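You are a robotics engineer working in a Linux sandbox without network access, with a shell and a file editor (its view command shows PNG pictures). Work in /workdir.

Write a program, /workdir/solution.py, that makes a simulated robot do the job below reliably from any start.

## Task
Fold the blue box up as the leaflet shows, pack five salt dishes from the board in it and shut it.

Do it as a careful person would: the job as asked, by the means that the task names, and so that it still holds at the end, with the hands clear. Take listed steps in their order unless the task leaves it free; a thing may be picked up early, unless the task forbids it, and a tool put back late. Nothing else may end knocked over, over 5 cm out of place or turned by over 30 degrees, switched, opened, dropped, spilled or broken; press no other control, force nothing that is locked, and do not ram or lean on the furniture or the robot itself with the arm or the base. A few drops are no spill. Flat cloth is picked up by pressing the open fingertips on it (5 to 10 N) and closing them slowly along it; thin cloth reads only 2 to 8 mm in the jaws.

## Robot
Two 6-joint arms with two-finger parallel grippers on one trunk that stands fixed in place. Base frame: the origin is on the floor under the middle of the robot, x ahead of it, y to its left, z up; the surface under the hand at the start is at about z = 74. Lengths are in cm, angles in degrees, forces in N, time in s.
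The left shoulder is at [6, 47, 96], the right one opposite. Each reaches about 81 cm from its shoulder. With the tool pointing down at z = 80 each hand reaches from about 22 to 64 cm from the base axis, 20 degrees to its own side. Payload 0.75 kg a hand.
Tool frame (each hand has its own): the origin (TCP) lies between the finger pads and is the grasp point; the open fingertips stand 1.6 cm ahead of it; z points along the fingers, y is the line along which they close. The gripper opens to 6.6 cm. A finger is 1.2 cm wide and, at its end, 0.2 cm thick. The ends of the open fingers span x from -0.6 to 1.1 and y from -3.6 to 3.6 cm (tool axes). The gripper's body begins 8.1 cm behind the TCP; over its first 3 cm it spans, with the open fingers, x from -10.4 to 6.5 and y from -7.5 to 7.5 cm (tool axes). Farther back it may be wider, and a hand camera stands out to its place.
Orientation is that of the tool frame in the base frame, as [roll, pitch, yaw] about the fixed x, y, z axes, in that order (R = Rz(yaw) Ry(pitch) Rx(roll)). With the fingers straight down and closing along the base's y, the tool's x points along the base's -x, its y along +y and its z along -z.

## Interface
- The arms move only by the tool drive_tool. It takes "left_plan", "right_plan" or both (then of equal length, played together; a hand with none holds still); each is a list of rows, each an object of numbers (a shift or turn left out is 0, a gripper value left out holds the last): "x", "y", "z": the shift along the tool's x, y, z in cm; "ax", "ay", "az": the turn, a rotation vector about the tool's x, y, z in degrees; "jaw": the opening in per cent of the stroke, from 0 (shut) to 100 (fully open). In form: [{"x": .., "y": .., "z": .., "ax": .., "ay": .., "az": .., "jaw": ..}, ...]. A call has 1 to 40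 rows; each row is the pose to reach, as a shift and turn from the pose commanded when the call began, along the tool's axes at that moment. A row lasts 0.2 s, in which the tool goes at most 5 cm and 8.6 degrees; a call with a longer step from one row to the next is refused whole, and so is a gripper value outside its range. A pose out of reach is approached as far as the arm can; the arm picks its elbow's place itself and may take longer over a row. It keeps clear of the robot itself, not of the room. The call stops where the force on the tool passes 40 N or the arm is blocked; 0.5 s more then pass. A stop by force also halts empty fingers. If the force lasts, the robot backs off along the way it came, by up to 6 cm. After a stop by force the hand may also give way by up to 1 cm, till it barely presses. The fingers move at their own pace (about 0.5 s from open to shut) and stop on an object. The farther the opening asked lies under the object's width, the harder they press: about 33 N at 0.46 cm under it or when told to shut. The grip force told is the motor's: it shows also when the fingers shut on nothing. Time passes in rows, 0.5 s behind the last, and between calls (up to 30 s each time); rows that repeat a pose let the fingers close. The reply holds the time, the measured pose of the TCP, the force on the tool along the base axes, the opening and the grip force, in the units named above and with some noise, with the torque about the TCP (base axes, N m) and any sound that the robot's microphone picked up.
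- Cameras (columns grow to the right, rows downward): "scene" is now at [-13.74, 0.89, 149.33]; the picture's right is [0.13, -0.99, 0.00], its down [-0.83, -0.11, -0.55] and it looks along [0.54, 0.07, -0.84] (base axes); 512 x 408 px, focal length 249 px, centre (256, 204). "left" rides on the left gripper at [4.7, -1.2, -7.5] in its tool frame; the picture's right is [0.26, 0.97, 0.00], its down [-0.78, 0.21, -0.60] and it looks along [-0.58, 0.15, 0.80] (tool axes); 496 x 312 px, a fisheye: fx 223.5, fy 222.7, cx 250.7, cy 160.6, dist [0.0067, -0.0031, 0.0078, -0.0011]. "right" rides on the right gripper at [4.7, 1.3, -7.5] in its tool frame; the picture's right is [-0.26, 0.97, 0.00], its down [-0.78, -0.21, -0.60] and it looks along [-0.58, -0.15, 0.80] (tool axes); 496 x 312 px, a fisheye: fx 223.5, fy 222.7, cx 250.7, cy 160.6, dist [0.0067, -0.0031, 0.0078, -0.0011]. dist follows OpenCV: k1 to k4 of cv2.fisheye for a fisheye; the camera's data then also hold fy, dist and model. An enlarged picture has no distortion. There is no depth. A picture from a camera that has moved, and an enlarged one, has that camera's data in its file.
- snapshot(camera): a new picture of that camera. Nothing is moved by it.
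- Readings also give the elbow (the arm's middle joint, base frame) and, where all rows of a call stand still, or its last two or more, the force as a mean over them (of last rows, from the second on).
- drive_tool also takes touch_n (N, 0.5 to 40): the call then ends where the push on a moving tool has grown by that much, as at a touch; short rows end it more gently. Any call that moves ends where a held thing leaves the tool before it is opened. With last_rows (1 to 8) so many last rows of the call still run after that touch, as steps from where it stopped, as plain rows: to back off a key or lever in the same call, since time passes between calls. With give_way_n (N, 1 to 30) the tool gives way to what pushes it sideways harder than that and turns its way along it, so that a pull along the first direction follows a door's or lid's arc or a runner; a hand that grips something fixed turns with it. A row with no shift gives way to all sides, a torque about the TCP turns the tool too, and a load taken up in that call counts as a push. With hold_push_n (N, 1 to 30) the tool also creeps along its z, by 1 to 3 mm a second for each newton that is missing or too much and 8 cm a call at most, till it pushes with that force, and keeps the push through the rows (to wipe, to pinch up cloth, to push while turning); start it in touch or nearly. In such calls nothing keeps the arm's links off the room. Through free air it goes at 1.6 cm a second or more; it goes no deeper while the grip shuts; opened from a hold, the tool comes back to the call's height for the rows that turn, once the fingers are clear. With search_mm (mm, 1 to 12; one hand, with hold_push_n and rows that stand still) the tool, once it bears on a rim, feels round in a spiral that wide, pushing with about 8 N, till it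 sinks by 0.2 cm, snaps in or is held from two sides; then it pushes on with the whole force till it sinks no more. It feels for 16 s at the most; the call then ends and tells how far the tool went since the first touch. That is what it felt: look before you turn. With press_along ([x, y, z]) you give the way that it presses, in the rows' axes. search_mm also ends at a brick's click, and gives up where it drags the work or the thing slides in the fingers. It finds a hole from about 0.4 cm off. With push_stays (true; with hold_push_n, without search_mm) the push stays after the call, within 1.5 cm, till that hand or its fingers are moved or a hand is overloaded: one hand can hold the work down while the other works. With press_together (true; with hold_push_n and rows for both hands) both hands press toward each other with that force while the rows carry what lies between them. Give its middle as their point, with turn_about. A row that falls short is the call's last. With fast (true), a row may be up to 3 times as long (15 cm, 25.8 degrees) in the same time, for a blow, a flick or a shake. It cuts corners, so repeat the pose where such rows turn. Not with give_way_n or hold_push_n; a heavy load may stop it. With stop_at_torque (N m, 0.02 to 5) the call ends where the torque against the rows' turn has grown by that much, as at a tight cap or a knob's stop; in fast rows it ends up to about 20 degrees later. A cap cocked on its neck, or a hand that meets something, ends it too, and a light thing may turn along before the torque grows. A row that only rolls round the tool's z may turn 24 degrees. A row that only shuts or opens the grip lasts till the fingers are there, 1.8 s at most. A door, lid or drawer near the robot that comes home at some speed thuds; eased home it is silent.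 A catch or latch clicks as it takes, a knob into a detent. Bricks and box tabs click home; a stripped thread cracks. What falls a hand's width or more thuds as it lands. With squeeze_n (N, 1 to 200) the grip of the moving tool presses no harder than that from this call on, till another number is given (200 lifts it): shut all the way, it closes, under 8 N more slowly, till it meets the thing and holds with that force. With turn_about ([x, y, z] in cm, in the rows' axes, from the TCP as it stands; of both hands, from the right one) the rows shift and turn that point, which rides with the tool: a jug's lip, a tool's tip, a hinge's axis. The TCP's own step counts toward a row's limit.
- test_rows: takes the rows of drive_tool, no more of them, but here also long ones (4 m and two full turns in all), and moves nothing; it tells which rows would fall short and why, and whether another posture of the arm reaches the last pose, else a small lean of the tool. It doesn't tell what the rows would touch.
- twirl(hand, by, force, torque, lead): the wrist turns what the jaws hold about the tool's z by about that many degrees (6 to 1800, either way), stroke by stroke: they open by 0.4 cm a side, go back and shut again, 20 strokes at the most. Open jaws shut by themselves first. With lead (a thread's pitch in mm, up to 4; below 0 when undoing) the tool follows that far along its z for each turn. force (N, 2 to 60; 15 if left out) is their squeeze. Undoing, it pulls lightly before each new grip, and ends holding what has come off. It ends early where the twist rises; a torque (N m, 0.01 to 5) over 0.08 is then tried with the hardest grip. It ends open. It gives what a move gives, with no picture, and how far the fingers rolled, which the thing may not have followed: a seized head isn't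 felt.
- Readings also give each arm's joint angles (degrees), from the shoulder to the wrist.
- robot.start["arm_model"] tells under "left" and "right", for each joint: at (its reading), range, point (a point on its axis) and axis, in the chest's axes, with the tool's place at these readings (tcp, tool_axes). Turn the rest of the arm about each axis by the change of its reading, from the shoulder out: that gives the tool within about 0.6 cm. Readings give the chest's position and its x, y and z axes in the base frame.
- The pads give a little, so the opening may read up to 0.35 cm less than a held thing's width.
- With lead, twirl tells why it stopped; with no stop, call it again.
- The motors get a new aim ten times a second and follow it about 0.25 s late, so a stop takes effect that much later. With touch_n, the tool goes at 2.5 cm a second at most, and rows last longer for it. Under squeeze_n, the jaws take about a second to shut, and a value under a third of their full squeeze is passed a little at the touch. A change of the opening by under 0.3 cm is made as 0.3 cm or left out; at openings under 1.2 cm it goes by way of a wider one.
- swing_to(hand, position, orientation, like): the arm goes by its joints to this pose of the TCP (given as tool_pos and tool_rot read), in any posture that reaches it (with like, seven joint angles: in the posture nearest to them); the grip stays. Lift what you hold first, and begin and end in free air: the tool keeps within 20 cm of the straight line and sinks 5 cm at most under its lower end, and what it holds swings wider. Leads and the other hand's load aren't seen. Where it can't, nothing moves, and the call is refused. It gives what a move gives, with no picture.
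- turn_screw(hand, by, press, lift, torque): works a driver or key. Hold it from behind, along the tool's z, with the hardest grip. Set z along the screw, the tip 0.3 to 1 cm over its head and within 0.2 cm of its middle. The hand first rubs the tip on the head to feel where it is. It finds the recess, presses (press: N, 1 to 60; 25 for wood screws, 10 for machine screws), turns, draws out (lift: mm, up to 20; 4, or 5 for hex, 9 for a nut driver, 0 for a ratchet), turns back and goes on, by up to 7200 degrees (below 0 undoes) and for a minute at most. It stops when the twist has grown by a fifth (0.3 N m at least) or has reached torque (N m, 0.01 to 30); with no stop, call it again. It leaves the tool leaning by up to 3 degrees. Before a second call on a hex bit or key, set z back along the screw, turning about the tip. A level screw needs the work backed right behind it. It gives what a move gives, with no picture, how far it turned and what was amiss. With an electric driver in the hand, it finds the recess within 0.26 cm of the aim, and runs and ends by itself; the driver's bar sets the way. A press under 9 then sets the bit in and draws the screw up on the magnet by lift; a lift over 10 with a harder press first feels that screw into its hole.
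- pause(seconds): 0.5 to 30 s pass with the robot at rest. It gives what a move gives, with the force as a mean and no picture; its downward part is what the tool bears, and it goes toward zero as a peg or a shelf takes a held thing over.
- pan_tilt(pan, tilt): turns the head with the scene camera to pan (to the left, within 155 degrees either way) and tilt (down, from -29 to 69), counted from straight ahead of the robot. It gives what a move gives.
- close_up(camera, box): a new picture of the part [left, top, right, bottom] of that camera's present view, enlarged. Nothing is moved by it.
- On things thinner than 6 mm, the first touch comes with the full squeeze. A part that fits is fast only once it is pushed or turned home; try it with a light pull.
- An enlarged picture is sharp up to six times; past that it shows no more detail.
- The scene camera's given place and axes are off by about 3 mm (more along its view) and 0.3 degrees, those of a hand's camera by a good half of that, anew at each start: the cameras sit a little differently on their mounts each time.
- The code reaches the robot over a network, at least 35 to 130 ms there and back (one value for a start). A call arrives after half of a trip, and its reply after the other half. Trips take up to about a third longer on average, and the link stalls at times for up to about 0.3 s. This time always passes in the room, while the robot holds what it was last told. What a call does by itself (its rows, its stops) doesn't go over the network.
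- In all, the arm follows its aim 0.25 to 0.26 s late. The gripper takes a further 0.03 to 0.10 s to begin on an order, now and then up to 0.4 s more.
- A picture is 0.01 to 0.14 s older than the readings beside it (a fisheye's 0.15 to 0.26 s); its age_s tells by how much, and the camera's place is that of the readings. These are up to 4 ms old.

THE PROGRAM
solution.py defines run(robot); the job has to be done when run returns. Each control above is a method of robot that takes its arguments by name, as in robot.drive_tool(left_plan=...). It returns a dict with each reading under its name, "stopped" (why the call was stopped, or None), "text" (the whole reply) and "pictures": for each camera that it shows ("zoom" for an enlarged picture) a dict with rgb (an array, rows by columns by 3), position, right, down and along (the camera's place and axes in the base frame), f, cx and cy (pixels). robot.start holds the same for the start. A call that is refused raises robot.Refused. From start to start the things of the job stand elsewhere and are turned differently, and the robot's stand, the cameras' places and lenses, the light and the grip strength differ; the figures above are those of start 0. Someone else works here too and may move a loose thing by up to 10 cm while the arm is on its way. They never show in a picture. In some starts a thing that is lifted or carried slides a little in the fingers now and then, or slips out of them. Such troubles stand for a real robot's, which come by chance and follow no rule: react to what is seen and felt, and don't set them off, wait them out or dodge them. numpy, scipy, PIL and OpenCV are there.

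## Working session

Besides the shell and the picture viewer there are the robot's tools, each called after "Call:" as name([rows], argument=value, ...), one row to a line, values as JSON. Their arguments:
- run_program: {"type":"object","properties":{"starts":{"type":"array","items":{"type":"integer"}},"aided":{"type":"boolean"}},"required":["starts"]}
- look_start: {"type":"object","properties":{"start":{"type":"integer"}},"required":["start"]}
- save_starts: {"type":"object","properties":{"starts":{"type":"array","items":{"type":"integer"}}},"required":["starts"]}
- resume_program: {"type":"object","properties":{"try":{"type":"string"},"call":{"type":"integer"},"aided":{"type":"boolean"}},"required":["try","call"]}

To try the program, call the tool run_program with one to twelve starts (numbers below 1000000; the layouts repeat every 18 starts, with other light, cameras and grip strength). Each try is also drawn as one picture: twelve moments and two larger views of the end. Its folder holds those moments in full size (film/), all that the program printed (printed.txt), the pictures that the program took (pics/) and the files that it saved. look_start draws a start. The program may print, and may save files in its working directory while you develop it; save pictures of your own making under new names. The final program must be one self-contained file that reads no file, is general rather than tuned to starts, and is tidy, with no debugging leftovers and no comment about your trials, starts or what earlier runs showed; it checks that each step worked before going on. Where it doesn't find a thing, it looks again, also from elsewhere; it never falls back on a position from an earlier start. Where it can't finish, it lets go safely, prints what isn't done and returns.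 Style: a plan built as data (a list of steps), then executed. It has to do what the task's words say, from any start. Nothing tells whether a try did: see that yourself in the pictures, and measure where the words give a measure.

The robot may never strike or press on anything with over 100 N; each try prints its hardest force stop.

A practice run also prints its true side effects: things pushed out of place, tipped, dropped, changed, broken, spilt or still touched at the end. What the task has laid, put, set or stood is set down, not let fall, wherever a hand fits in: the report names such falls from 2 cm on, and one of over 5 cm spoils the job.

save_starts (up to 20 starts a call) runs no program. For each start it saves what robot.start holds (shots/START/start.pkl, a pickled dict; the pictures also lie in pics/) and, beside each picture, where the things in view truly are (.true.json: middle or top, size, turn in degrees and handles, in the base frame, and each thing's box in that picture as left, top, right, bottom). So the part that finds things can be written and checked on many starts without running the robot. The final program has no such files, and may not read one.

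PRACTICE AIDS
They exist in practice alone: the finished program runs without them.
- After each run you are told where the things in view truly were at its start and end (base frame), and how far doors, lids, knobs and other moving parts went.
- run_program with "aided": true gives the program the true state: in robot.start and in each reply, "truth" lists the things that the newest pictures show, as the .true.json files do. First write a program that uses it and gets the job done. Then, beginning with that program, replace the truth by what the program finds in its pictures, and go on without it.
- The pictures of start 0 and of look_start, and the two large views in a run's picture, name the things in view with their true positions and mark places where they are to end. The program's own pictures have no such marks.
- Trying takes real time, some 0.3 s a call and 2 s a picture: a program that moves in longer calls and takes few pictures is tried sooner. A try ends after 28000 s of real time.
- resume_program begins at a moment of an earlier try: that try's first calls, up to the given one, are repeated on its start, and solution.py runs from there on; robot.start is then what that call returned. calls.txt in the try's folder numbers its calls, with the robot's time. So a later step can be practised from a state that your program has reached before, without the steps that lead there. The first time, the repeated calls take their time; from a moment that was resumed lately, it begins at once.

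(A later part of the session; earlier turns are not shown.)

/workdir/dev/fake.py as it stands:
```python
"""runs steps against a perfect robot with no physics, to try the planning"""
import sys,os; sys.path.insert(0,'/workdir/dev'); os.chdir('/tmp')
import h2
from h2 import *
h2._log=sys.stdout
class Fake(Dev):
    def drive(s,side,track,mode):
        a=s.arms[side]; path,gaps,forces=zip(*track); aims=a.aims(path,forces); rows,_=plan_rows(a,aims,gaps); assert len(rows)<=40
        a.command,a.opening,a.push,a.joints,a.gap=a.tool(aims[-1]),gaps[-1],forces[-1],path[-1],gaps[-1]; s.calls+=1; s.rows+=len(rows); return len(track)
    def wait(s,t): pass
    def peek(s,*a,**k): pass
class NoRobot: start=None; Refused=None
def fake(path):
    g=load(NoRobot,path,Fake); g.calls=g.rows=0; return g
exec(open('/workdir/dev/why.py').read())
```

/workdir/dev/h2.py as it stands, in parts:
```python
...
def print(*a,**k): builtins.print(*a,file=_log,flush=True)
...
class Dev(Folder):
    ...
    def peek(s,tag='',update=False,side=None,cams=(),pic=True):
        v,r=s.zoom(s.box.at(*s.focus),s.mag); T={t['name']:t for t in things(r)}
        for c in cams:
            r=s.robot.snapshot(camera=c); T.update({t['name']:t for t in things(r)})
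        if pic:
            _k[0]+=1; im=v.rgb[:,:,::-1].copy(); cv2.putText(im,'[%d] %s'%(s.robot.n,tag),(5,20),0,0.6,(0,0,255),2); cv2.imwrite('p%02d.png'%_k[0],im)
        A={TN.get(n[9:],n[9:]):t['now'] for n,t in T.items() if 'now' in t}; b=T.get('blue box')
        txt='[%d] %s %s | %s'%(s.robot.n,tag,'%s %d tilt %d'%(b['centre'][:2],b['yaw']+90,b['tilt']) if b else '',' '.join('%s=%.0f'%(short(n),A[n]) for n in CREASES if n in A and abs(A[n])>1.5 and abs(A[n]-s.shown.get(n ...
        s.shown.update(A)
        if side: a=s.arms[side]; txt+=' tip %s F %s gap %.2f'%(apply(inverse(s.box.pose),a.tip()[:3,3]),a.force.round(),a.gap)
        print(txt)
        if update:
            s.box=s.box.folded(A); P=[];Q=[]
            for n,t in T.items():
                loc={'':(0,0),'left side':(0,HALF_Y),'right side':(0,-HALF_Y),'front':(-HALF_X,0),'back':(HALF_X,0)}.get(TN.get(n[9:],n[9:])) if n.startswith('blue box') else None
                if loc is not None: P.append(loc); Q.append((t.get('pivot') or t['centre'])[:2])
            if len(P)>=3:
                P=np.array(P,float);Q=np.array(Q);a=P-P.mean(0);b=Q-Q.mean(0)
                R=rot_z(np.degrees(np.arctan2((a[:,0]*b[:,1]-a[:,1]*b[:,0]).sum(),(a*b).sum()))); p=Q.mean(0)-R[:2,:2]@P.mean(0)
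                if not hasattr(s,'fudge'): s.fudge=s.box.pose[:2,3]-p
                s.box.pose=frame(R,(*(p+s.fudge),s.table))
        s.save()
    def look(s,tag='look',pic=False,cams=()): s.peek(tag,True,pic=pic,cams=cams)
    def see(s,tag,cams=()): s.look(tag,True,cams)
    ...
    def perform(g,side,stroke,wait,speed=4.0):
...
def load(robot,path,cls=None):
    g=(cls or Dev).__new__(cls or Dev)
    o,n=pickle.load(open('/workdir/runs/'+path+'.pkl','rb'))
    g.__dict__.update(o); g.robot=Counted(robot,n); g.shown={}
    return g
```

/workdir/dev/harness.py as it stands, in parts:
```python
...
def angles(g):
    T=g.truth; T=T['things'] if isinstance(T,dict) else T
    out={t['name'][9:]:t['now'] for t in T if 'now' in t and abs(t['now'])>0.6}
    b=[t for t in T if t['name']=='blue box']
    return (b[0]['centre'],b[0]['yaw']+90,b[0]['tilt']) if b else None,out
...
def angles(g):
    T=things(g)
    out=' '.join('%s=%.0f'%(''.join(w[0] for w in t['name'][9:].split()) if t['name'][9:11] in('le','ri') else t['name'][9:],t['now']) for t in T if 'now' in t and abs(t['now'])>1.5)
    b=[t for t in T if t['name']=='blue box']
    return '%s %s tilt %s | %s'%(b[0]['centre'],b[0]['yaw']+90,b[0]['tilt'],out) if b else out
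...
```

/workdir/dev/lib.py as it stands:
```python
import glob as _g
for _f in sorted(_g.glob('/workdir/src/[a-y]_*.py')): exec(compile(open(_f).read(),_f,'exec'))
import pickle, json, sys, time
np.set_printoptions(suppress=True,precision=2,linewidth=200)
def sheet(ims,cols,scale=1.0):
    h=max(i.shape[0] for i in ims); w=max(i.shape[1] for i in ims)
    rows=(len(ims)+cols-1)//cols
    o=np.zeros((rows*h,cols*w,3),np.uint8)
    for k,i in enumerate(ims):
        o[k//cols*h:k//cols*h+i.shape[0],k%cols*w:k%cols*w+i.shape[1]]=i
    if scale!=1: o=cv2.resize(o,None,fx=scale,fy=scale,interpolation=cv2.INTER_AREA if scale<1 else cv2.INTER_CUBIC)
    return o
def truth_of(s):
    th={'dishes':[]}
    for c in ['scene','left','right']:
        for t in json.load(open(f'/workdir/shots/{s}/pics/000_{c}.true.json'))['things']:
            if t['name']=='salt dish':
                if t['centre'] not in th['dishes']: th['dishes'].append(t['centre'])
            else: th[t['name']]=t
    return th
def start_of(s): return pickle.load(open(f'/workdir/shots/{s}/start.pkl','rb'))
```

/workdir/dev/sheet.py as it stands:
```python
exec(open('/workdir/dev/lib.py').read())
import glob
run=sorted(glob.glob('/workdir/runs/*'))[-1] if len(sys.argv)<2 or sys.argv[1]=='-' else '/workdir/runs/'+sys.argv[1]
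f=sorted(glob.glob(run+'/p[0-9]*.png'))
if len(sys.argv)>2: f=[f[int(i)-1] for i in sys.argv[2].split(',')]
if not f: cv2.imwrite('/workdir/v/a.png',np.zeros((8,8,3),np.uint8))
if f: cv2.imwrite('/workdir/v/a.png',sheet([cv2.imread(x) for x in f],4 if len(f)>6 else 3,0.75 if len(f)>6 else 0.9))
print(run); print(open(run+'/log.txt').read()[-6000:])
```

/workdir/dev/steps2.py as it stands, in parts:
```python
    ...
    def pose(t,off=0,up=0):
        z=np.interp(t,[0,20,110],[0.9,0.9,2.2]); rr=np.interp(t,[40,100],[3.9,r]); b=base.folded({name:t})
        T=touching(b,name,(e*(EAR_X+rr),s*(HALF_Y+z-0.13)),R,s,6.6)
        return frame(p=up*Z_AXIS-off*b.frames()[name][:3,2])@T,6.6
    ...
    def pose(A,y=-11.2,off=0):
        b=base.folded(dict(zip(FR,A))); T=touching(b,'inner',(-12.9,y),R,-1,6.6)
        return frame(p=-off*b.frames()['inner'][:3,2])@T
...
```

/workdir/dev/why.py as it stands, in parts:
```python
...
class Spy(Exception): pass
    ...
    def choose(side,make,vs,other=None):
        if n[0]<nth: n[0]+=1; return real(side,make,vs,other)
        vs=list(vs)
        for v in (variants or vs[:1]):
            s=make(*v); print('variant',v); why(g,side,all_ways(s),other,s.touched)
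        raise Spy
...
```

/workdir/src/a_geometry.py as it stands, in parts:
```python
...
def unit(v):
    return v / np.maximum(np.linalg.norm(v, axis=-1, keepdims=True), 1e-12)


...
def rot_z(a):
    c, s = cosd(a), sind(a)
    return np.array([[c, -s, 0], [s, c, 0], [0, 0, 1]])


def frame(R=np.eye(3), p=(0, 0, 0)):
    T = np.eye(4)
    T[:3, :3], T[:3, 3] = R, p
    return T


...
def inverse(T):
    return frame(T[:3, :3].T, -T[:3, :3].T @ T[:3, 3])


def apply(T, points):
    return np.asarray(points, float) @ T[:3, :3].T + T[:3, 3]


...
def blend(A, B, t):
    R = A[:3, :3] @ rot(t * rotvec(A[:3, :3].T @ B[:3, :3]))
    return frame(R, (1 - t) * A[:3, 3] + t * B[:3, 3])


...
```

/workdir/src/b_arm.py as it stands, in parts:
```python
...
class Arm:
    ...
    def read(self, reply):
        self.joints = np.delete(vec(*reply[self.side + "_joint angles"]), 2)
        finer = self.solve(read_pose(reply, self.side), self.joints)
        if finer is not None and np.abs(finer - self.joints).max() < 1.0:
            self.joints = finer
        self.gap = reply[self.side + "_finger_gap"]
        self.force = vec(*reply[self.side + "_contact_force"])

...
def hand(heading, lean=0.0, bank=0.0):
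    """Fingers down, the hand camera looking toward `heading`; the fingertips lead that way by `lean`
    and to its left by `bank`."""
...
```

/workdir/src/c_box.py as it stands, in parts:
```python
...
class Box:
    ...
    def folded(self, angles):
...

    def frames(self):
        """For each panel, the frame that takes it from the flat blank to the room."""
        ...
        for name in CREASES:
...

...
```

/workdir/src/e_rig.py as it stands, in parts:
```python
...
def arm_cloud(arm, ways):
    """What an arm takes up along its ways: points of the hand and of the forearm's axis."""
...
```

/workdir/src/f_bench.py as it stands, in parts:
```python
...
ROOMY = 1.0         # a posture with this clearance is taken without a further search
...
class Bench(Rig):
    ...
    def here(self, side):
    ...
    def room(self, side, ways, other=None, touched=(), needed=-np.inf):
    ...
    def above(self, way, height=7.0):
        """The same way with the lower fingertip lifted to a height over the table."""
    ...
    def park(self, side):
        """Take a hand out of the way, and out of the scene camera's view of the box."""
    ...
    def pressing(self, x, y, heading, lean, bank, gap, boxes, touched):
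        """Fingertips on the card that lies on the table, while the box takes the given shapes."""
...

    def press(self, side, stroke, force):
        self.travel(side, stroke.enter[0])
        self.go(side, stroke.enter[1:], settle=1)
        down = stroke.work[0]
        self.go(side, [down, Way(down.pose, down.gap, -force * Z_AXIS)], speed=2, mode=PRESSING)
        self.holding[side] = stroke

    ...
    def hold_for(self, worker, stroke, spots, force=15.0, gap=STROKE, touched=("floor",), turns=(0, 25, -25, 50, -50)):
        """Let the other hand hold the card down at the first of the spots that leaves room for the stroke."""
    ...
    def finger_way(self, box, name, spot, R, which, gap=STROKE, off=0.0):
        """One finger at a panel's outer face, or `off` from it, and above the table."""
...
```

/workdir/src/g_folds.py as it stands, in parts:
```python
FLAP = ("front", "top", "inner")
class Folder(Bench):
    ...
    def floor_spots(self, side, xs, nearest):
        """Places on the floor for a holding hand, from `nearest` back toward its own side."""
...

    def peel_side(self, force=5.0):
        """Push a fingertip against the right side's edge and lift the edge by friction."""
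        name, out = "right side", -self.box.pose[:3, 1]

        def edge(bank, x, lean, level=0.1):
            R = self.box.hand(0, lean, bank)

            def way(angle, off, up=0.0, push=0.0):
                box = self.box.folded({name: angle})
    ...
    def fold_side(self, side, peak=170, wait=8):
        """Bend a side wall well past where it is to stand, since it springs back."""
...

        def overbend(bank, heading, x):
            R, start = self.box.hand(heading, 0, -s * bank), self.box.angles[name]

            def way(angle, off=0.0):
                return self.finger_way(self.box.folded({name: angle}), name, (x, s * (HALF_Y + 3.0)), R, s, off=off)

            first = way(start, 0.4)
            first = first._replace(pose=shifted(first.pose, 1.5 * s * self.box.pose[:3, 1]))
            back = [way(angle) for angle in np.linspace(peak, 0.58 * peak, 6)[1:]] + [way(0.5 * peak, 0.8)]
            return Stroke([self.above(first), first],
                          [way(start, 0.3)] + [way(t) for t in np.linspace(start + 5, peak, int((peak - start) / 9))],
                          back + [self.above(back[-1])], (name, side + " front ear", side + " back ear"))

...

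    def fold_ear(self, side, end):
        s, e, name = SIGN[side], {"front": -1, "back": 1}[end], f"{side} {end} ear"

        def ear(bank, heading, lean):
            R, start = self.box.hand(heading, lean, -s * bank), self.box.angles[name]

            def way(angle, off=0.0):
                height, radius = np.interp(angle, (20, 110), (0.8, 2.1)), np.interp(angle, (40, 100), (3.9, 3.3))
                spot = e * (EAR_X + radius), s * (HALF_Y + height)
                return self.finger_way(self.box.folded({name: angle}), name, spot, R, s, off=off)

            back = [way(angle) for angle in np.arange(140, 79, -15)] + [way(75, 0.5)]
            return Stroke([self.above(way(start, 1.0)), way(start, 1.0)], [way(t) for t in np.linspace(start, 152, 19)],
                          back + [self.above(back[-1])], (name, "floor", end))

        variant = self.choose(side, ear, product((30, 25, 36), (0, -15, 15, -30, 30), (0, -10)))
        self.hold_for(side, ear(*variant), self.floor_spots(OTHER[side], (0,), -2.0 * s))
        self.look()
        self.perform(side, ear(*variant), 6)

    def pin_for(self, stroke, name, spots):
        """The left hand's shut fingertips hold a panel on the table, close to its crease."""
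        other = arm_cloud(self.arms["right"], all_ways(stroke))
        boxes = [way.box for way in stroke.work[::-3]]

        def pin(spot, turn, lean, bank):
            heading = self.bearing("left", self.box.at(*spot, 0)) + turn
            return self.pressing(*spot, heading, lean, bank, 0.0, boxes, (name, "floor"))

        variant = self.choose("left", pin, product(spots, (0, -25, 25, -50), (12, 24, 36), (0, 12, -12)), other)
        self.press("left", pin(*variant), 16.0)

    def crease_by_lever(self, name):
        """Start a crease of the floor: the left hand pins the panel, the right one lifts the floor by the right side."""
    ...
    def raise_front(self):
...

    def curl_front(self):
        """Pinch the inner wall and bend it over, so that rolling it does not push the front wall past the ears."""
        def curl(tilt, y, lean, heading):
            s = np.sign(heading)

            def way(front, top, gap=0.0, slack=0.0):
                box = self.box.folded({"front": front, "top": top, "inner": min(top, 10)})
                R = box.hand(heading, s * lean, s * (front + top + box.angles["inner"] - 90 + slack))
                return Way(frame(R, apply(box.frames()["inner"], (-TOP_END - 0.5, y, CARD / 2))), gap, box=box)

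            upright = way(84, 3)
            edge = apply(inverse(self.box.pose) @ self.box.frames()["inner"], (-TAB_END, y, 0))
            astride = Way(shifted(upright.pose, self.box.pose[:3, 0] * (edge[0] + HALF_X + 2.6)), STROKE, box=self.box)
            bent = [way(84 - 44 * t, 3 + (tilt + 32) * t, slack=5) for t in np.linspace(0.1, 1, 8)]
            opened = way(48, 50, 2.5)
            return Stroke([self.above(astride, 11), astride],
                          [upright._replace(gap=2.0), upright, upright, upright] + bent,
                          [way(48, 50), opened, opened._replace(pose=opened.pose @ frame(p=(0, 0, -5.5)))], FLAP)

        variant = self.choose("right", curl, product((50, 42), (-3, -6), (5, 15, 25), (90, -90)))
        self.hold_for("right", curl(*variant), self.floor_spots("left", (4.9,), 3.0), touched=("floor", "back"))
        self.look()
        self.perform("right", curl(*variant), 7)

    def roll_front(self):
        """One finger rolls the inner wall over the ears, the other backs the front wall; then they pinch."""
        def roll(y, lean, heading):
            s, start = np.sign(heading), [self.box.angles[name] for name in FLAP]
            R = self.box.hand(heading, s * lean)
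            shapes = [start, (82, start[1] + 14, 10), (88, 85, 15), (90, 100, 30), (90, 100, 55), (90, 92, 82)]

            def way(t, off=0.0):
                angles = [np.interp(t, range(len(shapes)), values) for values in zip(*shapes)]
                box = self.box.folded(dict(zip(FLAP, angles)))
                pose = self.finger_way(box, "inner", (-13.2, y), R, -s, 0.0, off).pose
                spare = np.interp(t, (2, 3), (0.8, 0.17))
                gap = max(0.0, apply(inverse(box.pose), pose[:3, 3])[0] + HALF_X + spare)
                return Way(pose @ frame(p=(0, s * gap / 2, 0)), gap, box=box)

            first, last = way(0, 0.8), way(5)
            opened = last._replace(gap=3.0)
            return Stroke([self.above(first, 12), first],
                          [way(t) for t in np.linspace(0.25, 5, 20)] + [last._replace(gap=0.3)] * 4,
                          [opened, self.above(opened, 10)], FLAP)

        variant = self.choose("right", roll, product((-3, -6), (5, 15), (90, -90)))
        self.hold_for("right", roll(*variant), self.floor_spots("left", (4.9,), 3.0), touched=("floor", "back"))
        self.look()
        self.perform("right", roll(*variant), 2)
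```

View /workdir/v/a.png

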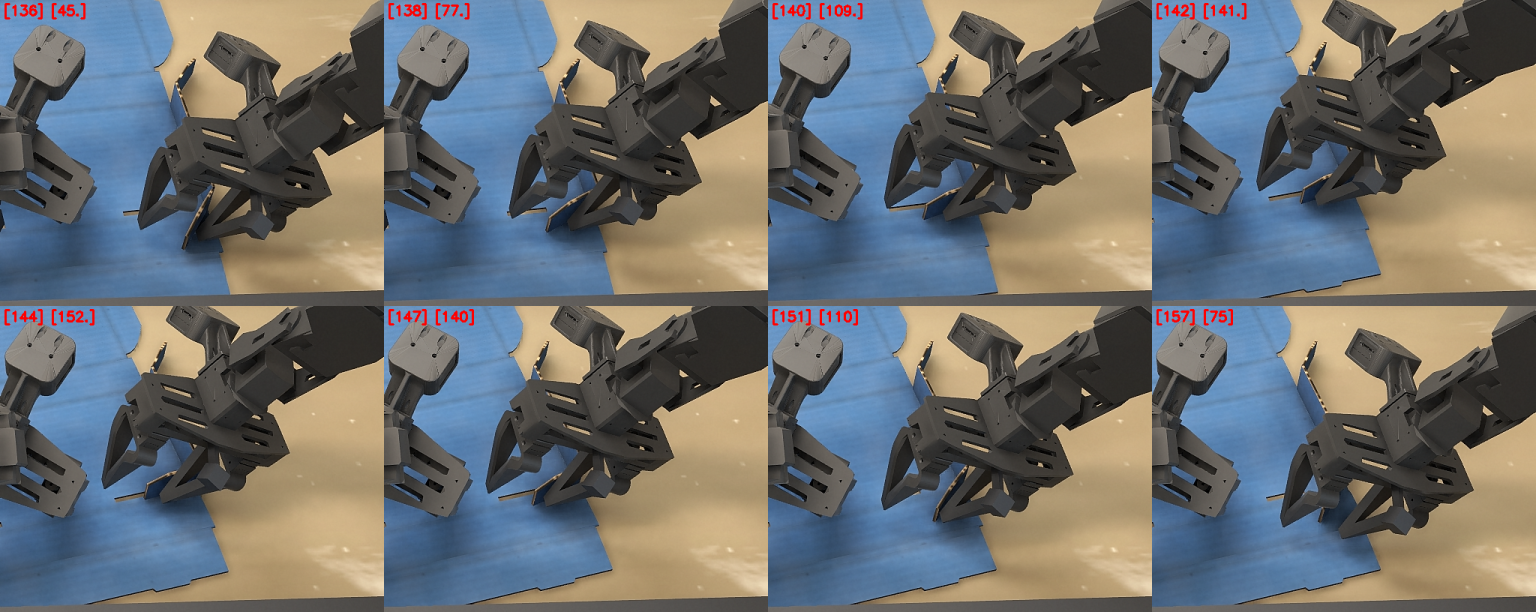

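```bash
cd /workdir; sed -i 's/; bd=apply.*$//; s/^    sz=t\[.board.\]\[.size.\]; cv2/    if "board" in t: sz=t["board"]["size"]; cv2/' /tmp/a.py; python3 /tmp/a.py | cut -d s -f1,2 | sed 's/ s$//'
```

```text
0 [ 29. -13.] -12 L: lfe 50 lbe 58 mid 64 | R: lfe 52 lbe 56 rfe 27 rbe 33 dishY 26 
1 [ 31. -18.] 9 L: lfe 55 lbe 58 mid 69 | R: lfe 45 lbe 52 rfe 26 rbe 37 dishY 24 
2 [ 36. -13.] 14 L: lfe 53 lbe 56 mid 67 | R: lfe 50 lbe 58 rfe 34 rbe 45 dishY 21 
3 [ 33. -28.] 19 L: lfe 66 lbe 67 mid 79 | R: lfe 34 lbe 44 rfe 26 rbe 38 dishY 21 
4 [ 43. -26.] 13 L: lfe 68 lbe 71 mid 82 | R: lfe 43 lbe 53 rfe 34 rbe 46 dishY 21 
5 [ 34. -13.] 21 L: lfe 53 lbe 54 mid 66 | R: lfe 48 lbe 57 rfe 34 rbe 46 dishY 21 
6 [ 30. -13.] -2 L: lfe 51 lbe 57 mid 65 | R: lfe 50 lbe 56 rfe 27 rbe 36 dishY 22 
7 [ 38. -24.] -15 L: lfe 65 lbe 73 mid 78 | R: lfe 48 lbe 54 rfe 26 rbe 36 dishY 28 
8 [ 35. -14.] 4 L: lfe 53 lbe 59 mid 68 | R: lfe 51 lbe 58 rfe 31 rbe 42 dishY 29 
9 [ 32. -18.] -25 L: lfe 57 lbe 67 mid 70 | R: lfe 50 lbe 53 rfe 25 rbe 30 dishY 26 
10 [ 33. -27.] -20 L: lfe 65 lbe 74 mid 79 | R: lfe 43 lbe 48 rfe 20 rbe 29 dishY 26 
11 [ 37. -21.] -8 L: lfe 60 lbe 68 mid 75 | R: lfe 48 lbe 55 rfe 27 rbe 37 dishY 29 
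12 [ 34. -23.] -29 L: lfe 63 lbe 73 mid 76 | R: lfe 48 lbe 51 rfe 23 rbe 29 dishY 25 
13 [ 33. -14.] 28 L: lfe 55 lbe 54 mid 67 | R: lfe 44 lbe 54 rfe 33 rbe 45 dishY 22 
14 [ 39. -23.] -7 L: lfe 63 lbe 71 mid 78 | R: lfe 47 lbe 54 rfe 28 rbe 39 dishY 28 
15 [ 37. -18.] -15 L: lfe 59 lbe 67 mid 72 | R: lfe 52 lbe 57 rfe 28 rbe 36 dishY 26 
16 [ 33. -14.] -13 L: lfe 53 lbe 61 mid 67 | R: lfe 53 lbe 57 rfe 28 rbe 35 dishY 28 
17 [ 33. -13.] -15 L: lfe 52 lbe 61 mid 66 | R: lfe 54 lbe 58 rfe 29 rbe 35 dishY 34 
```

View /workdir/v/a.png

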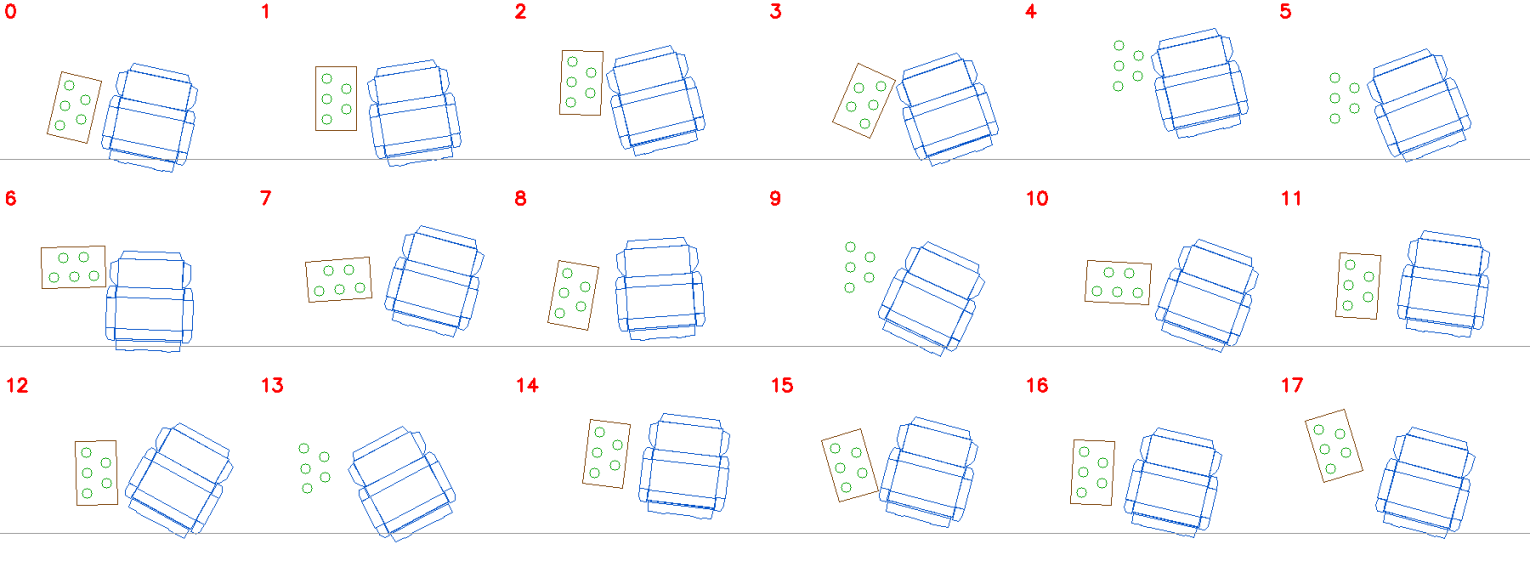

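```bash
cd /workdir; cat dev/t1.py | head -20; cat > /tmp/a.py <<'EOF'
exec(open('/workdir/dev/lib.py').read())
from scipy.spatial import cKDTree
def board_of(t):
    if 'board' in t: return t['board']['centre'],t['board']['yaw'],t['board']['size']
    D=np.array(t['dishes'])[:,:2]; u,s,v=np.linalg.svd(D-D.mean(0)); L=(D-D.mean(0))@v.T; c=D.mean(0)+((L.max(0)+L.min(0))/2)@v
    return (*c,74.6),np.degrees(np.arctan2(v[0,1],v[0,0])),(25,16)
rim=np.concatenate([PANEL_POINTS[n] for n in PANELS]); 
for s in (3,4,7,9,10,11,12,14,15):
    t=truth_of(s); b=t['blue box']; c,yw,sz=board_of(t); Bi=inverse(frame(rot_z(yw),c)); D=np.array(t['dishes'])
    out=[]
    for xmin in (30,35):
      best=(1e9,)
      for yaw in range(-30,31,10):
        for x in np.arange(xmin,42,1.0):
            for y in np.arange(-8,-35,-0.5):
                T=frame(rot_z(yaw),(x,y,74)); P=np.abs(apply(Bi@T,rim)[:,:2])-vec(*sz[:2])/2
                if P.max(1).min()<0.7: continue
                if np.abs(apply(Bi@T,[(0,18.5,0)])[0,:2]/(vec(*sz[:2])/2+0.7)).max()<1: continue
                d=np.linalg.norm(apply(T,(4.5,8.5,0))[:2]-(6,47))
                best=min(best,(round(d,1),x,y,yaw)); break
      out.append(tuple(map(float,best)))
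    print(s,np.round(b['centre'][:2]),round(b['yaw']+90),'board',np.round(c[:2]),out)
EOF
python3 /tmp/a.py
```

```text
exec(open('/workdir/dev/lib.py').read())
ims=[]
for s in range(18):
    st=start_of(s); p=st['pictures']['scene']; v=View(p,camera_frame(p)); t0=time.time()
    b=find_blank(v,74.0); th=truth_of(s)['blue box']
    print(s,b.pose[:2,3]-th['centre'][:2],round(rotvec(b.pose[:3,:3])[2]-th['yaw']-90,1),round(time.time()-t0,2))
    S=3.6
    x,y=np.meshgrid(np.arange(85,5,-1/S),np.arange(50,-60,-1/S),indexing='ij')
    uv=v.project(np.stack([x,y,np.full_like(x,74)],-1)).astype(np.float32)-.5
    im=cv2.remap(v.rgb[:,:,::-1],uv[...,0],uv[...,1],cv2.INTER_CUBIC).copy()
    F=b.frames()
    px=lambda P:np.int32(np.c_[(50-P[:,1])*S,(85-P[:,0])*S])
    for n,(_,_,_,o) in PANELS.items(): cv2.polylines(im,[px(apply(F[n],np.c_[o,np.zeros(len(o))]))],True,(255,255,0))
    cv2.polylines(im,[px(np.array([[17.5,50],[17.5,-60]]))],False,(0,0,255))
    for gx in range(20,85,10):
        for gy in range(-50,50,10): cv2.circle(im,tuple(px(np.array([[gx,gy]]))[0]),2 if gy==0 or gx==60 else 0,(0,0,255),-1)
    cv2.putText(im,str(s),(5,25),0,0.8,(0,0,255),2); ims.append(im)
cv2.imwrite('/workdir/v/a.png',sheet(ims,4))
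3 [ 33. -28.] 19 board [41.  6.] [(66.1, 30.0, -19.5, -10.0), (69.6, 36.0, -22.0, 0.0)]
4 [ 43. -26.] 13 board [54.  3.] [(66.9, 30.0, -22.0, 0.0), (70.0, 35.0, -23.0, 0.0)]
7 [ 38. -24.] -15 board [44. 12.] [(63.7, 30.0, -18.5, 0.0), (65.7, 35.0, -19.5, 10.0)]
9 [ 32. -18.] -25 board [49.  8.] [(62.8, 30.0, -17.5, 0.0), (65.3, 35.0, -17.5, 0.0)]
10 [ 33. -27.] -20 board [43.  7.] [(68.2, 30.0, -23.5, 0.0), (71.4, 35.0, -26.0, 10.0)]
11 [ 37. -21.] -8 board [41. 12.] [(60.2, 30.0, -16.0, 10.0), (62.6, 35.0, -16.0, 10.0)]
12 [ 34. -23.] -29 board [41.  7.] [(64.3, 30.0, -20.5, 10.0), (66.5, 35.0, -20.5, 10.0)]
14 [ 39. -23.] -7 board [49.  7.] [(62.8, 30.0, -17.5, 0.0), (66.1, 35.0, -18.5, 0.0)]
15 [ 37. -18.] -15 board [44. 12.] [(62.0, 30.0, -18.0, 10.0), (63.2, 35.0, -18.0, 20.0)]
```

```bash
cd /workdir; python3 - <<'EOF'
p='src/g_folds.py'; s=open(p).read()
a=s.index("    def fold_ear("); b=s.index("    def pin_for(")
s=s[:a]+'''    def fold_ear(self, side, end):
        """Pinch an ear from above and swing it in by the wrist, well past square."""
        s, e, name = SIGN[side], {"front": -1, "back": 1}[end], f"{side} {end} ear"

        def ear(heading, lean):
            start, wall = self.box.angles[name], self.box.angles[side + " side"]

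            def way(angle, gap=0.0):
                upright = np.interp(angle, (start, start + 30), (wall, 89))
                box = self.box.folded({name: angle, side + " side": upright})
                panel = box.frames()[name] @ frame(p=(e * (EAR_X + 3.0), s * (HALF_Y + 2.2), CARD / 2))
                return Way(panel @ frame(rot((-90 * s, 0, 0)) @ hand(heading, lean)), gap, box=box)

            around, done = way(start, 2.4), way(90, 2.0)
            return Stroke([self.above(around, 7.5), self.above(around, 4.8), around],
                          [way(start)] * 4 + [way(t) for t in np.linspace(start + 8, 150, 20)],
                          [way(t) for t in np.linspace(140, 90, 6)] + [done, self.above(done, 7.5)],
                          (name, side + " side"))

        variant = self.choose("right", ear, product((0, 180), (0,)))
        self.park("left")
        self.look()
        self.perform("right", ear(*variant), 7)

'''+s[b:]
new='''    def drag(self, goal):
        """Slide the flat blank to a new place under two fingertips."""
        poses = [blend(self.box.pose, goal, t) for t in np.linspace(0, 1, 5)]

        def slide(heading, lean):
            press = self.pressing(3.0, 0, heading, lean, 0, STROKE, [self.box], ("floor",))
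            hold = inverse(self.box.pose) @ press.work[0].pose
            ways = [Way(pose @ hold, STROKE, box=Box(pose, self.box.angles)) for pose in poses]
            return press._replace(work=ways, leave=[self.above(ways[-1])])

        stroke = slide(*self.choose("right", slide, product((0, 30, 60, -30), (0, 12))))
        self.press("right", stroke, 8.0)
        pull = 3.0 * unit(goal[:3, 3] - self.box.pose[:3, 3]) - 8.0 * Z_AXIS
        self.go("right", [way._replace(force=pull) for way in stroke.work[1:]], speed=4, mode=PRESSING)
        self.holding["right"], self.box = None, stroke.work[-1].box
        self.go("right", stroke.leave, mode=PRESSING)

'''
s=s.replace("    def peel_side(self",new+"    def peel_side(self")
s=s.replace('''        def overbend(bank, heading, x):
            R, start''','''        def overbend(bank, heading, x, gap=2.4):
            R, start''').replace("name, (x, s * (HALF_Y + 3.0)), R, s, off=off)","name, (x, s * (HALF_Y + 3.0)), R, s, gap, off)")
open(p,'w').write(s)
EOF
cat > solution.py <<'EOF'
import sys; sys.path.insert(0,'/workdir/dev')
from h2 import *
def run(robot):
    g=load(robot,'007_start8/caln'); g.look()
    g.drag(frame(rot_z(5),(35,-20,g.table))); g.see('dragged')
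    g.peel_side(); g.look('peeled')
    g.fold_side('right',105,3); g.look('right')
    g.crease_by_lever('left side'); g.look('levered',cams=('left',))
    g.fold_side('left'); g.see('left',('left',))
    g.fold_side('right'); g.see('right')
    for side in ('right','left'):
        for end in ('back','front'):
            g.fold_ear(side,end); g.see('ear',('right',))
EOF
cat > /tmp/a.py <<'EOF'
exec(open('/workdir/dev/fake.py').read()); g=fake('007_start8/caln')
def F(**k): g.box=g.box.folded({a.replace('_',' '):b for a,b in k.items()})
t=time.time(); g.drag(frame(rot_z(5),(35,-20,g.table))); g.peel_side(); F(right_side=20); g.fold_side('right',105,3); F(right_side=55); g.crease_by_lever('left side'); F(left_side=18)
g.fold_side('left'); F(left_side=94,left_front_ear=-38,left_back_ear=-38); g.fold_side('right'); F(right_side=94,right_front_ear=-38,right_back_ear=-38)
for side in ('right','left'):
    for end in ('back','front'):
        g.fold_ear(side,end); F(**{f'{side}_{end}_ear':85})
print(time.time()-t,g.calls,g.rows)
EOF
python3 /tmp/a.py
```

```text
   right slide 1.5 [0 0]
   right edge 1.5 [45  0  0]
   left holder 1.5 [ 0.  5.  0. 36.]Traceback (most recent call last):
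  File "/tmp/a.py", line 3, in <module>
    t=time.time(); g.drag(frame(rot_z(5),(35,-20,g.table))); g.peel_side(); F(right_side=20); g.fold_side('right',105,3); F(right_side=55); g.crease_by_lever('left side'); F(left_side=18)
                                                             ~~~~~~~~~~~^^
  File "/workdir/src/g_folds.py", line 53, in peel_side
    self.travel("right", stroke.enter[0])
    ~~~~~~~~~~~^^^^^^^^^^^^^^^^^^^^^^^^^^
  File "/workdir/src/f_bench.py", line 79, in travel
    raise Trouble(f"the {side} hand finds no way through")
h2.Trouble: the right hand finds no way through
```

```bash
cd /workdir; python3 - <<'EOF'
p='src/f_bench.py'; s=open(p).read()
s=s.replace('''    def press(self, side, stroke, force):
        self.travel''','''    def press(self, side, stroke, force):
        other = arm_cloud(self.arms[OTHER[side]], [self.here(OTHER[side])])
        if self.room(side, [way._replace(box=None) for way in stroke.enter], other) < ROOMY:
            self.park(OTHER[side])
        self.travel''')
open(p,'w').write(s)
EOF
python3 /tmp/a.py
```

```text
   right slide 1.5 [0 0]
   right edge 1.5 [45  0  0]
   left holder 1.5 [ 0.  5.  0. 36.]
   right overbend 1.5 [30  0  0]
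   right lever 1.5 [50  0]
   left pin 1.5 [ 2.  14.4  0.  12.   0. ]
   left overbend 1.5 [30  0  0]
   right holder 1.5 [ 0.  1. 25. 36.]
   right overbend 1.5 [30  0  0]
   left holder 1.1 [ 0.  8.  0. 24.]
   right ear 1.5 [0 0]Traceback (most recent call last):
  File "/tmp/a.py", line 7, in <module>
    g.fold_ear(side,end); F(**{f'{side}_{end}_ear':85})
    ~~~~~~~~~~^^^^^^^^^^
  File "/workdir/src/g_folds.py", line 106, in fold_ear
    variant = self.choose("right", ear, product((0, 180), (0,)))
  File "/workdir/src/f_bench.py", line 39, in choose
    raise Trouble(f"the {side} hand has no room for its work")
h2.Trouble: the right hand has no room for its work
```

```bash
cd /workdir; sed -i 's/^        g.fold_ear(side,end); F/        if (side,end)==("right","front"): spy(g,g.fold_ear,side,end,variants=[(0,0),(180,0)])\n&/' /tmp/a.py; python3 /tmp/a.py 2>&1 | tail -32 | cut -c1-100 | head -26
```

```text
   right slide 1.5 [0 0]
   right edge 1.5 [45  0  0]
   left holder 1.5 [ 0.  5.  0. 36.]
   right overbend 1.5 [30  0  0]
   right lever 1.5 [50  0]
   left pin 1.5 [ 2.  14.4  0.  12.   0. ]
   left overbend 1.5 [30  0  0]
   right holder 1.5 [ 0.  1. 25. 36.]
   right overbend 1.5 [30  0  0]
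   left holder 1.1 [ 0.  8.  0. 24.]
   right ear 1.5 [0 0]
variant (0, 0)
26 [ 28.  16. 131.   3.  33. 176.] {'ease': -1.3}
variant (180, 0)
0 [ 30.  -0. 140.  -4.  43. 175.] {'ease': -1.1}
1 [ 30.   5. 141.  -5.  37. 176.] {'ease': -1.5}
2 [ 30.  10. 142.  -6.  31. 177.] {'ease': -1.9}
3 [ 30.  10. 142.  -6.  31. 177.] {'ease': -1.9}
4 [ 30.  10. 142.  -6.  31. 177.] {'ease': -1.9}
5 [ 30.  10. 142.  -6.  31. 177.] {'ease': -1.9}
6 [ 30.  10. 142.  -6.  31. 177.] {'ease': -1.9}
7 [ 29.  10. 142.  -3.  30. 183.] {'ease': -4.1}
8 [  29.    9.  143.   -1.   29. -170.] {'ease': 0.7}
Traceback (most recent call last):
  File "/tmp/a.py", line 8, in <module>
    g.fold_ear(side,end); F(**{f'{side}_{end}_ear':85})
```

```bash
cd /workdir; python3 - <<'EOF'
p='src/g_folds.py'; s=open(p).read()
a=s.index("        def ear(heading, lean):"); b=s.index('''        variant = self.choose("right", ear''')
s=s[:a]+'''        def ear(heading, lean):
            start, wall = self.box.angles[name], self.box.angles[side + " side"]
            spot, turn = (e * (EAR_X + 3.0), s * (HALF_Y + 2.2), CARD / 2), rot((-90 * s, 0, 0)) @ hand(heading, lean)

            def way(angle, gap=0.0):
                box = self.box.folded({name: angle, side + " side": np.interp(angle, (start, start + 30), (wall, 89))})
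                R = box.folded({name: max(angle, 0)}).frames()[name][:3, :3] @ turn
                return Way(frame(R, apply(box.frames()[name], spot)), gap, box=box)

            around, shut, done = way(start, 3.0), max(start, 0), way(90, 2.0)
            return Stroke([self.above(around, 7.5), self.above(around, 4.8), around],
                          [way((start + shut) / 2, 1.8)] + [way(shut)] * 4 + [way(t) for t in np.linspace(shut + 8, 150, 16)],
                          [way(t) for t in np.linspace(140, 90, 6)] + [done, self.above(done, 7.5)],
                          (name, side + " side"))

'''+s[b:]
open(p,'w').write(s)
EOF
sed -i '/spy(g/d' /tmp/a.py; python3 /tmp/a.py | tail -5
```

```text
   right ear 1.5 [0 0]
   right ear 1.5 [180   0]
   right ear 1.5 [180   0]
   right ear 1.0 [0 0]
1.0765182971954346 79 814
```

Call:
resume_program(try="007_start8", call=34, aided=true)

```text
start 8: the program ran to its end; ended at 363 s after 144 calls; force stops 3, the hardest at 40 N; side effects: none; picture: runs/052_start8/film.png
truly, at the start (base frame, cm): blue box middle [35.4, -13.8, 74.1], turned -86.0 degrees; salt dish middle [46.4, 22.6, 76.4], turned -100.0 degrees; blue box inside top [35.6, -13.8, 74.3], turned -86.0 degrees; salt dish middle [33.2, 17.3, 76.4], turned -100.0 degrees; salt dish middle [38.5, 24.0, 76.4], turned -100.0 degrees; salt dish middle [41.1, 15.8, 76.4], turned -100.0 degrees; salt dish middle [30.6, 25.5, 76.4], turned -100.0 degrees; board middle [37.8, 20.3, 74.6], turned -100.0 degrees; blue box left side middle [34.2, 1.3, 74.1], turned to 0.0 degrees (shut 90.0, open 0.0); blue box left back ear middle [42.3, 1.9, 74.1], turned to 0.0 degrees (shut 90.0, open 0.0); blue box left front ear middle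 [26.0, 0.6, 74.1], turned to 0.0 degrees (shut 90.0, open 0.0); blue box back wall middle [43.5, -13.1, 74.1], turned to -0.0 degrees (shut 90.0, open 0.0); blue box front wall middle [27.3, -14.4, 74.1], turned to -0.0 degrees (shut 90.0, open 0.0); blue box wall top middle [25.0, -14.6, 74.1], turned to -0.0 degrees (shut 90.0, open 0.0); blue box inner wall middle [22.8, -14.8, 74.1], turned to 0.0 degrees (shut 90.0, open 0.0); blue box left lid wing middle [50.3, 1.6, 74.1], turned to 0.0 degrees (shut 90.0, open 0.0)
truly, at the end (base frame, cm): blue box middle [32.9, -19.0, 74.1], turned -85.0 degrees; salt dish middle [46.4, 22.6, 76.4], turned -100.0 degrees; blue box inside top [33.1, -19.0, 74.3], turned -85.0 degrees; salt dish middle [33.2, 17.3, 76.4], turned -100.0 degrees; salt dish middle [38.5, 24.0, 76.4], turned -100.0 degrees; salt dish middle [41.1, 15.8, 76.4], turned -100.0 degrees; salt dish middle [30.6, 25.5, 76.4], turned -100.0 degrees; blue box left front ear middle [26.0, -8.8, 76.2], turned to 86.6 degrees (shut 90.0, open 0.0); blue box left side middle [31.7, -5.9, 76.1], turned to 88.2 degrees (shut 90.0, open 0.0); blue box left back ear middle [38.0, -7.5, 76.2], turned to 83.9 degrees (shut 90.0, open 0.0); blue box front wall middle [24.8, -19.8, 74.2], turned to 0.8 degrees (shut 90.0, open 0.0); blue box wall top middle [22.6, -20.0, 74.2], turned to -0.0 degrees (shut 90.0, open 0.0); blue box inner wall middle [20.4, -20.2, 74.2], turned to -0.0 degrees (shut 90.0, open 0.0); board middle [37.8, 20.3, 74.6], turned -100.0 degrees; blue box back wall middle [41.0, -18.3, 74.2], turned to 0.0 degrees (shut 90.0, open 0.0); blue box right front ear middle [28.0, -30.2, 76.1], turned to 87.4 degrees (shut 90.0, open 0.0)
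truly, parts that move: blue box left side turns from 90 (shut) to 0 (open) degrees: 0 at the start, -0.1 to 148.9 on the way, 88.2 at the end; blue box left back ear turns from 90 (shut) to 0 (open) degrees: 0 at the start, -39 to 142.4 on the way, 83.9 at the end; blue box left front ear turns from 90 (shut) to 0 (open) degrees: 0 at the start, -39.1 to 146.5 on the way, 86.6 at the end; blue box back wall turns from 90 (shut) to 0 (open) degrees: -0 at the start, -0.3 to 11 on the way, 0 at the end; blue box front wall turns from 90 (shut) to 0 (open) degrees: -0 at the start, -0 to 1.1 on the way, 0.8 at the end; blue box wall top turns from 90 (shut) to 0 (open) degrees: -0 at the start, -0 to -0 on the way, -0 at the end; blue box inner wall turns from 90 (shut) to 0 (open) degrees: 0 at the start, 0 to 0 on the way, -0 at the end; blue box left lid wing turns from 90 (shut) to 0 (open) degrees: 0 at the start, 0 to 13.3 on the way, 1.3 at the end
```

```bash
cd /workdir; python3 dev/sheet.py - 1,6,8,9,10,12,14,16 | grep -v "^   "
```

```text
/workdir/runs/052_start8
[35] look [35.4, -13.8] 4 tilt 0 | 
[42] dragged [35.2, -19.0] 5 tilt 0 | 
[48] look [35.1, -18.9] 5 tilt 0 | 
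[66] held [35.1, -18.6] 5 tilt 0 | rs=38 tip [ -0.2  -13.38   4.98] F [  9. -11.  -5.] gap 6.59
[68] peeled [35.1, -18.6] 5 tilt 0 | rs=17
[69] look [35.1, -18.6] 5 tilt 0 | 
[75] held [35.1, -18.6] 5 tilt 0 | rs=98 tip [  0.14 -11.77   3.65] F [-7. -6.  5.] gap 2.42
[77] right [35.1, -18.6] 5 tilt 0 | rs=54
[83] look [35.1, -18.6] 5 tilt 0 | 
[90] held [34.6, -14.0] 5 tilt 49 | back=11 ls=46 lw=13 tip [ 2.68 -3.66 21.48] F [-11.  -9.  -3.] gap 0.21
[96] levered [34.5, -18.6] 7 tilt 0 | ls=21 rs=53
[101] look [34.6, -18.6] 7 tilt 0 | 
NOTE 105 stopped in row 18 (left hand): the force on the tool passed its limit at 40 N (the reading []
NOTE 107 stopped in row 6 (left hand): the force on the tool passed its limit at 40 N (the readings []
[111] held [34.8, -19.0] 6 tilt 0 | ls=149 lfe=-39 lbe=-39 tip [0.19 9.12 2.28] F [-6. 18. 11.] gap 2.46
[114] left [34.8, -19.0] 6 tilt 0 | ls=88 lfe=-19 lbe=-19
[121] look [34.5, -19.2] 6 tilt 0 | 
NOTE 125 stopped in row 14 (right hand): the force on the tool passed its limit at 40 N (the readin []
[129] held [34.6, -18.9] 7 tilt 0 | rs=159 rfe=-73 rbe=-73 tip [ 0.39 -9.37  1.79] F [-10.  -7.  16.] gap 2.35
[131] right [34.6, -18.9] 7 tilt 0 | rs=94 rfe=-40 rbe=-40
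[134] look [34.6, -18.9] 7 tilt 0 | 
[141] held [33.8, -19.7] 11 tilt 0 | rs=90 rbe=145 tip [  3.12 -11.7    2.38] F [ 9.  5. -7.] gap 0.19
[144] ear [33.8, -19.8] 12 tilt 0 | rbe=86
[145] look [33.8, -19.8] 12 tilt 0 | 
[152] held [34.2, -19.8] 10 tilt 0 | rfe=148 tip [ -3.21 -11.62   2.38] F [-7. -2.  8.] gap 0.21
[155] ear [34.1, -19.9] 10 tilt 0 | rfe=88
[156] look [34.1, -19.9] 10 tilt 0 | 
[164] held [32.3, -19.3] 2 tilt 1 | lbe=142 tip [ 3.28 11.71  2.43] F [-7. -9.  1.] gap 0.21
[167] ear [32.2, -19.5] 2 tilt 0 | lbe=84
[168] look [32.2, -19.5] 2 tilt 0 | 
[175] held [32.9, -19.0] 5 tilt 0 | lfe=146 tip [-3.29 11.7   2.33] F [ -8. -12.   3.] gap 0.21
[178] ear [32.9, -19.0] 5 tilt 0 | lfe=87
```

View /workdir/v/a.png

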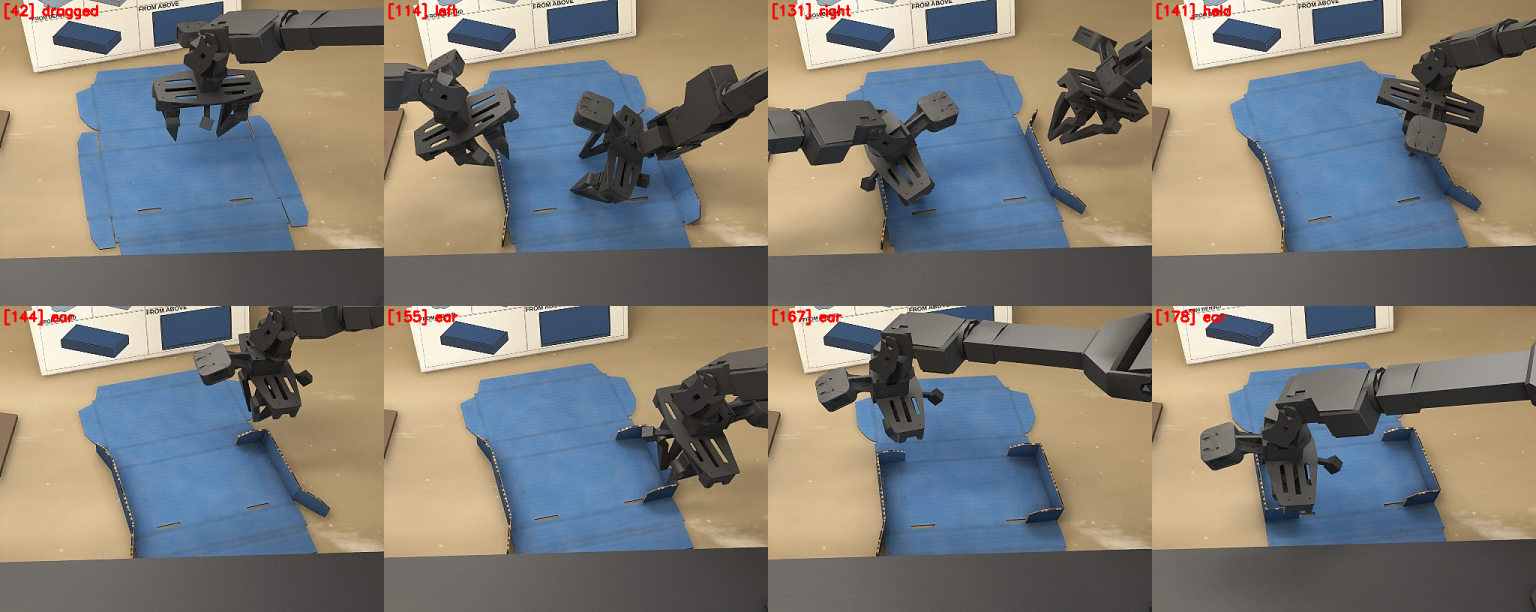

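```bash
cd /workdir; python3 - <<'EOF'
p='src/g_folds.py'; s=open(p).read()
a=s.index("    def curl_front(")
s=s[:a]+'''    def roll_front(self):
        """One finger rolls the inner wall over the ears, the other backs the front wall; then they pinch."""
        def roll(y, lean, heading):
            s, start = np.sign(heading), [self.box.angles[name] for name in FLAP]
            shapes = [(*start, 0), (90, 8, 5, 20), (91, 45, 8, 22), (91, 90, 12, 5), (90, 100, 32, 0), (90, 100, 58, 0),
                      (90, 92, 82, 0)]

            def way(t, off=0.0):
                *angles, tilt = [np.interp(t, range(len(shapes)), values) for values in zip(*shapes)]
                box = self.box.folded(dict(zip(FLAP, angles)))
                pose = self.finger_way(box, "inner", (-13.2, y), box.hand(heading, s * lean, -s * tilt), -s, 0.0, off).pose
                spare = np.interp(t, (3, 4), (0.8, 0.17))
                gap = max(0.0, apply(inverse(box.pose), pose[:3, 3])[0] + HALF_X + spare)
                return Way(pose @ frame(p=(0, s * gap / 2, 0)), gap, box=box)

            first, last = way(0, 0.8), way(6)
            opened = last._replace(gap=3.0)
            return Stroke([self.above(first, 11), first],
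                          [way(t) for t in np.linspace(0.25, 6, 24)] + [last._replace(gap=0.3)] * 4,
                          [opened, self.above(opened, 10)], FLAP)

        variant = self.choose("right", roll, product((-6, -3), (5, 15), (90, -90)))
        self.hold_for("right", roll(*variant), self.floor_spots("left", (4.5,), 3.0), touched=("floor", "back"))
        self.look()
        self.perform("right", roll(*variant), 2)


'''
open(p,'w').write(s)
EOF
cat > solution.py <<'EOF'
import sys; sys.path.insert(0,'/workdir/dev')
from h2 import *
def run(robot):
    g=load(robot,'052_start8/c178')
    g.crease_by_lever('front'); g.look('levered',cams=('right',))
    g.raise_front(); g.see('raised',('right',)); g.every=3
    g.roll_front(); g.see('rolled',('right',))
EOF
cat > /tmp/a.py <<'EOF'
exec(open('/workdir/dev/fake.py').read()); g=fake('052_start8/c178')
def F(**k): g.box=g.box.folded({a.replace('_',' '):b for a,b in k.items()})
t=time.time(); g.crease_by_lever('front'); F(front=18); g.raise_front(); F(front=50); g.roll_front()
print(time.time()-t,g.calls,g.rows)
EOF
python3 /tmp/a.py 2>&1 | tail -8
```

```text
  File "/tmp/a.py", line 3, in <module>
    t=time.time(); g.crease_by_lever('front'); F(front=18); g.raise_front(); F(front=50); g.roll_front()
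                                                                                          ~~~~~~~~~~~~^^
  File "/workdir/src/g_folds.py", line 201, in roll_front
    variant = self.choose("right", roll, product((-6, -3), (5, 15), (90, -90)))
  File "/workdir/src/f_bench.py", line 39, in choose
    raise Trouble(f"the {side} hand has no room for its work")
h2.Trouble: the right hand has no room for its work
```

```bash
cd /workdir; sed -i 's/F(front=50); g.roll_front()/F(front=50); spy(g,g.roll_front,variants=[(-3,5,90)]); g.roll_front()/' /tmp/a.py;  python3 /tmp/a.py 2>&1 | head -20
```

```text
   right lever 1.1 [44  5]
   left pin -0.2 [ -7.3   4.  -25.   24.    0. ]
   right under_flap 1.2 [-11.5  24.   10.  -24. ]
   left holder 1.5 [  4.5   6.  -25.   36. ]
variant (-3, 5, 90)
1 [ 57.  10. 140.   8.  28. -40.] {'plate': -1.0}
9 [ 57.   8. 139. -43.  22.   7.] {'plate': 0.8}
Traceback (most recent call last):
  File "/tmp/a.py", line 3, in <module>
    t=time.time(); g.crease_by_lever('front'); F(front=18); g.raise_front(); F(front=50); spy(g,g.roll_front,variants=[(-3,5,90)]); g.roll_front()
                                                                                                                                    ~~~~~~~~~~~~^^
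  File "/workdir/src/g_folds.py", line 201, in roll_front
    variant = self.choose("right", roll, product((-6, -3), (5, 15), (90, -90)))
  File "/workdir/src/f_bench.py", line 39, in choose
    raise Trouble(f"the {side} hand has no room for its work")
h2.Trouble: the right hand has no room for its work
```

```bash
cd /workdir; sed -i "s/    g.crease_by_lever('front'); g.look/    g.drag(frame(rot_z(5),(36.5,-18,g.table))); g.look('dragged')\n&/" solution.py; sed -i "s/spy(g,g.roll_front,variants=\[(-3,5,90)\]); //; s/t=time.time(); /&g.drag(frame(rot_z(5),(36,-18,g.table))); /" /tmp/a.py;  python3 /tmp/a.py 2>&1 | head -20
```

```text
   right slide 1.5 [0 0]
   right lever 1.5 [50 -5]
   left pin 0.4 [-7.3  4.   0.  24.   0. ]
   right under_flap 1.5 [-12.4  30.   10.  -12. ]
   left holder 1.5 [  4.5   6.  -25.   36. ]
   right roll 1.3 [-3  5 90]
   left holder 1.0 [  4.5   9.  -25.   24. ]
0.8780171871185303 34 309
```

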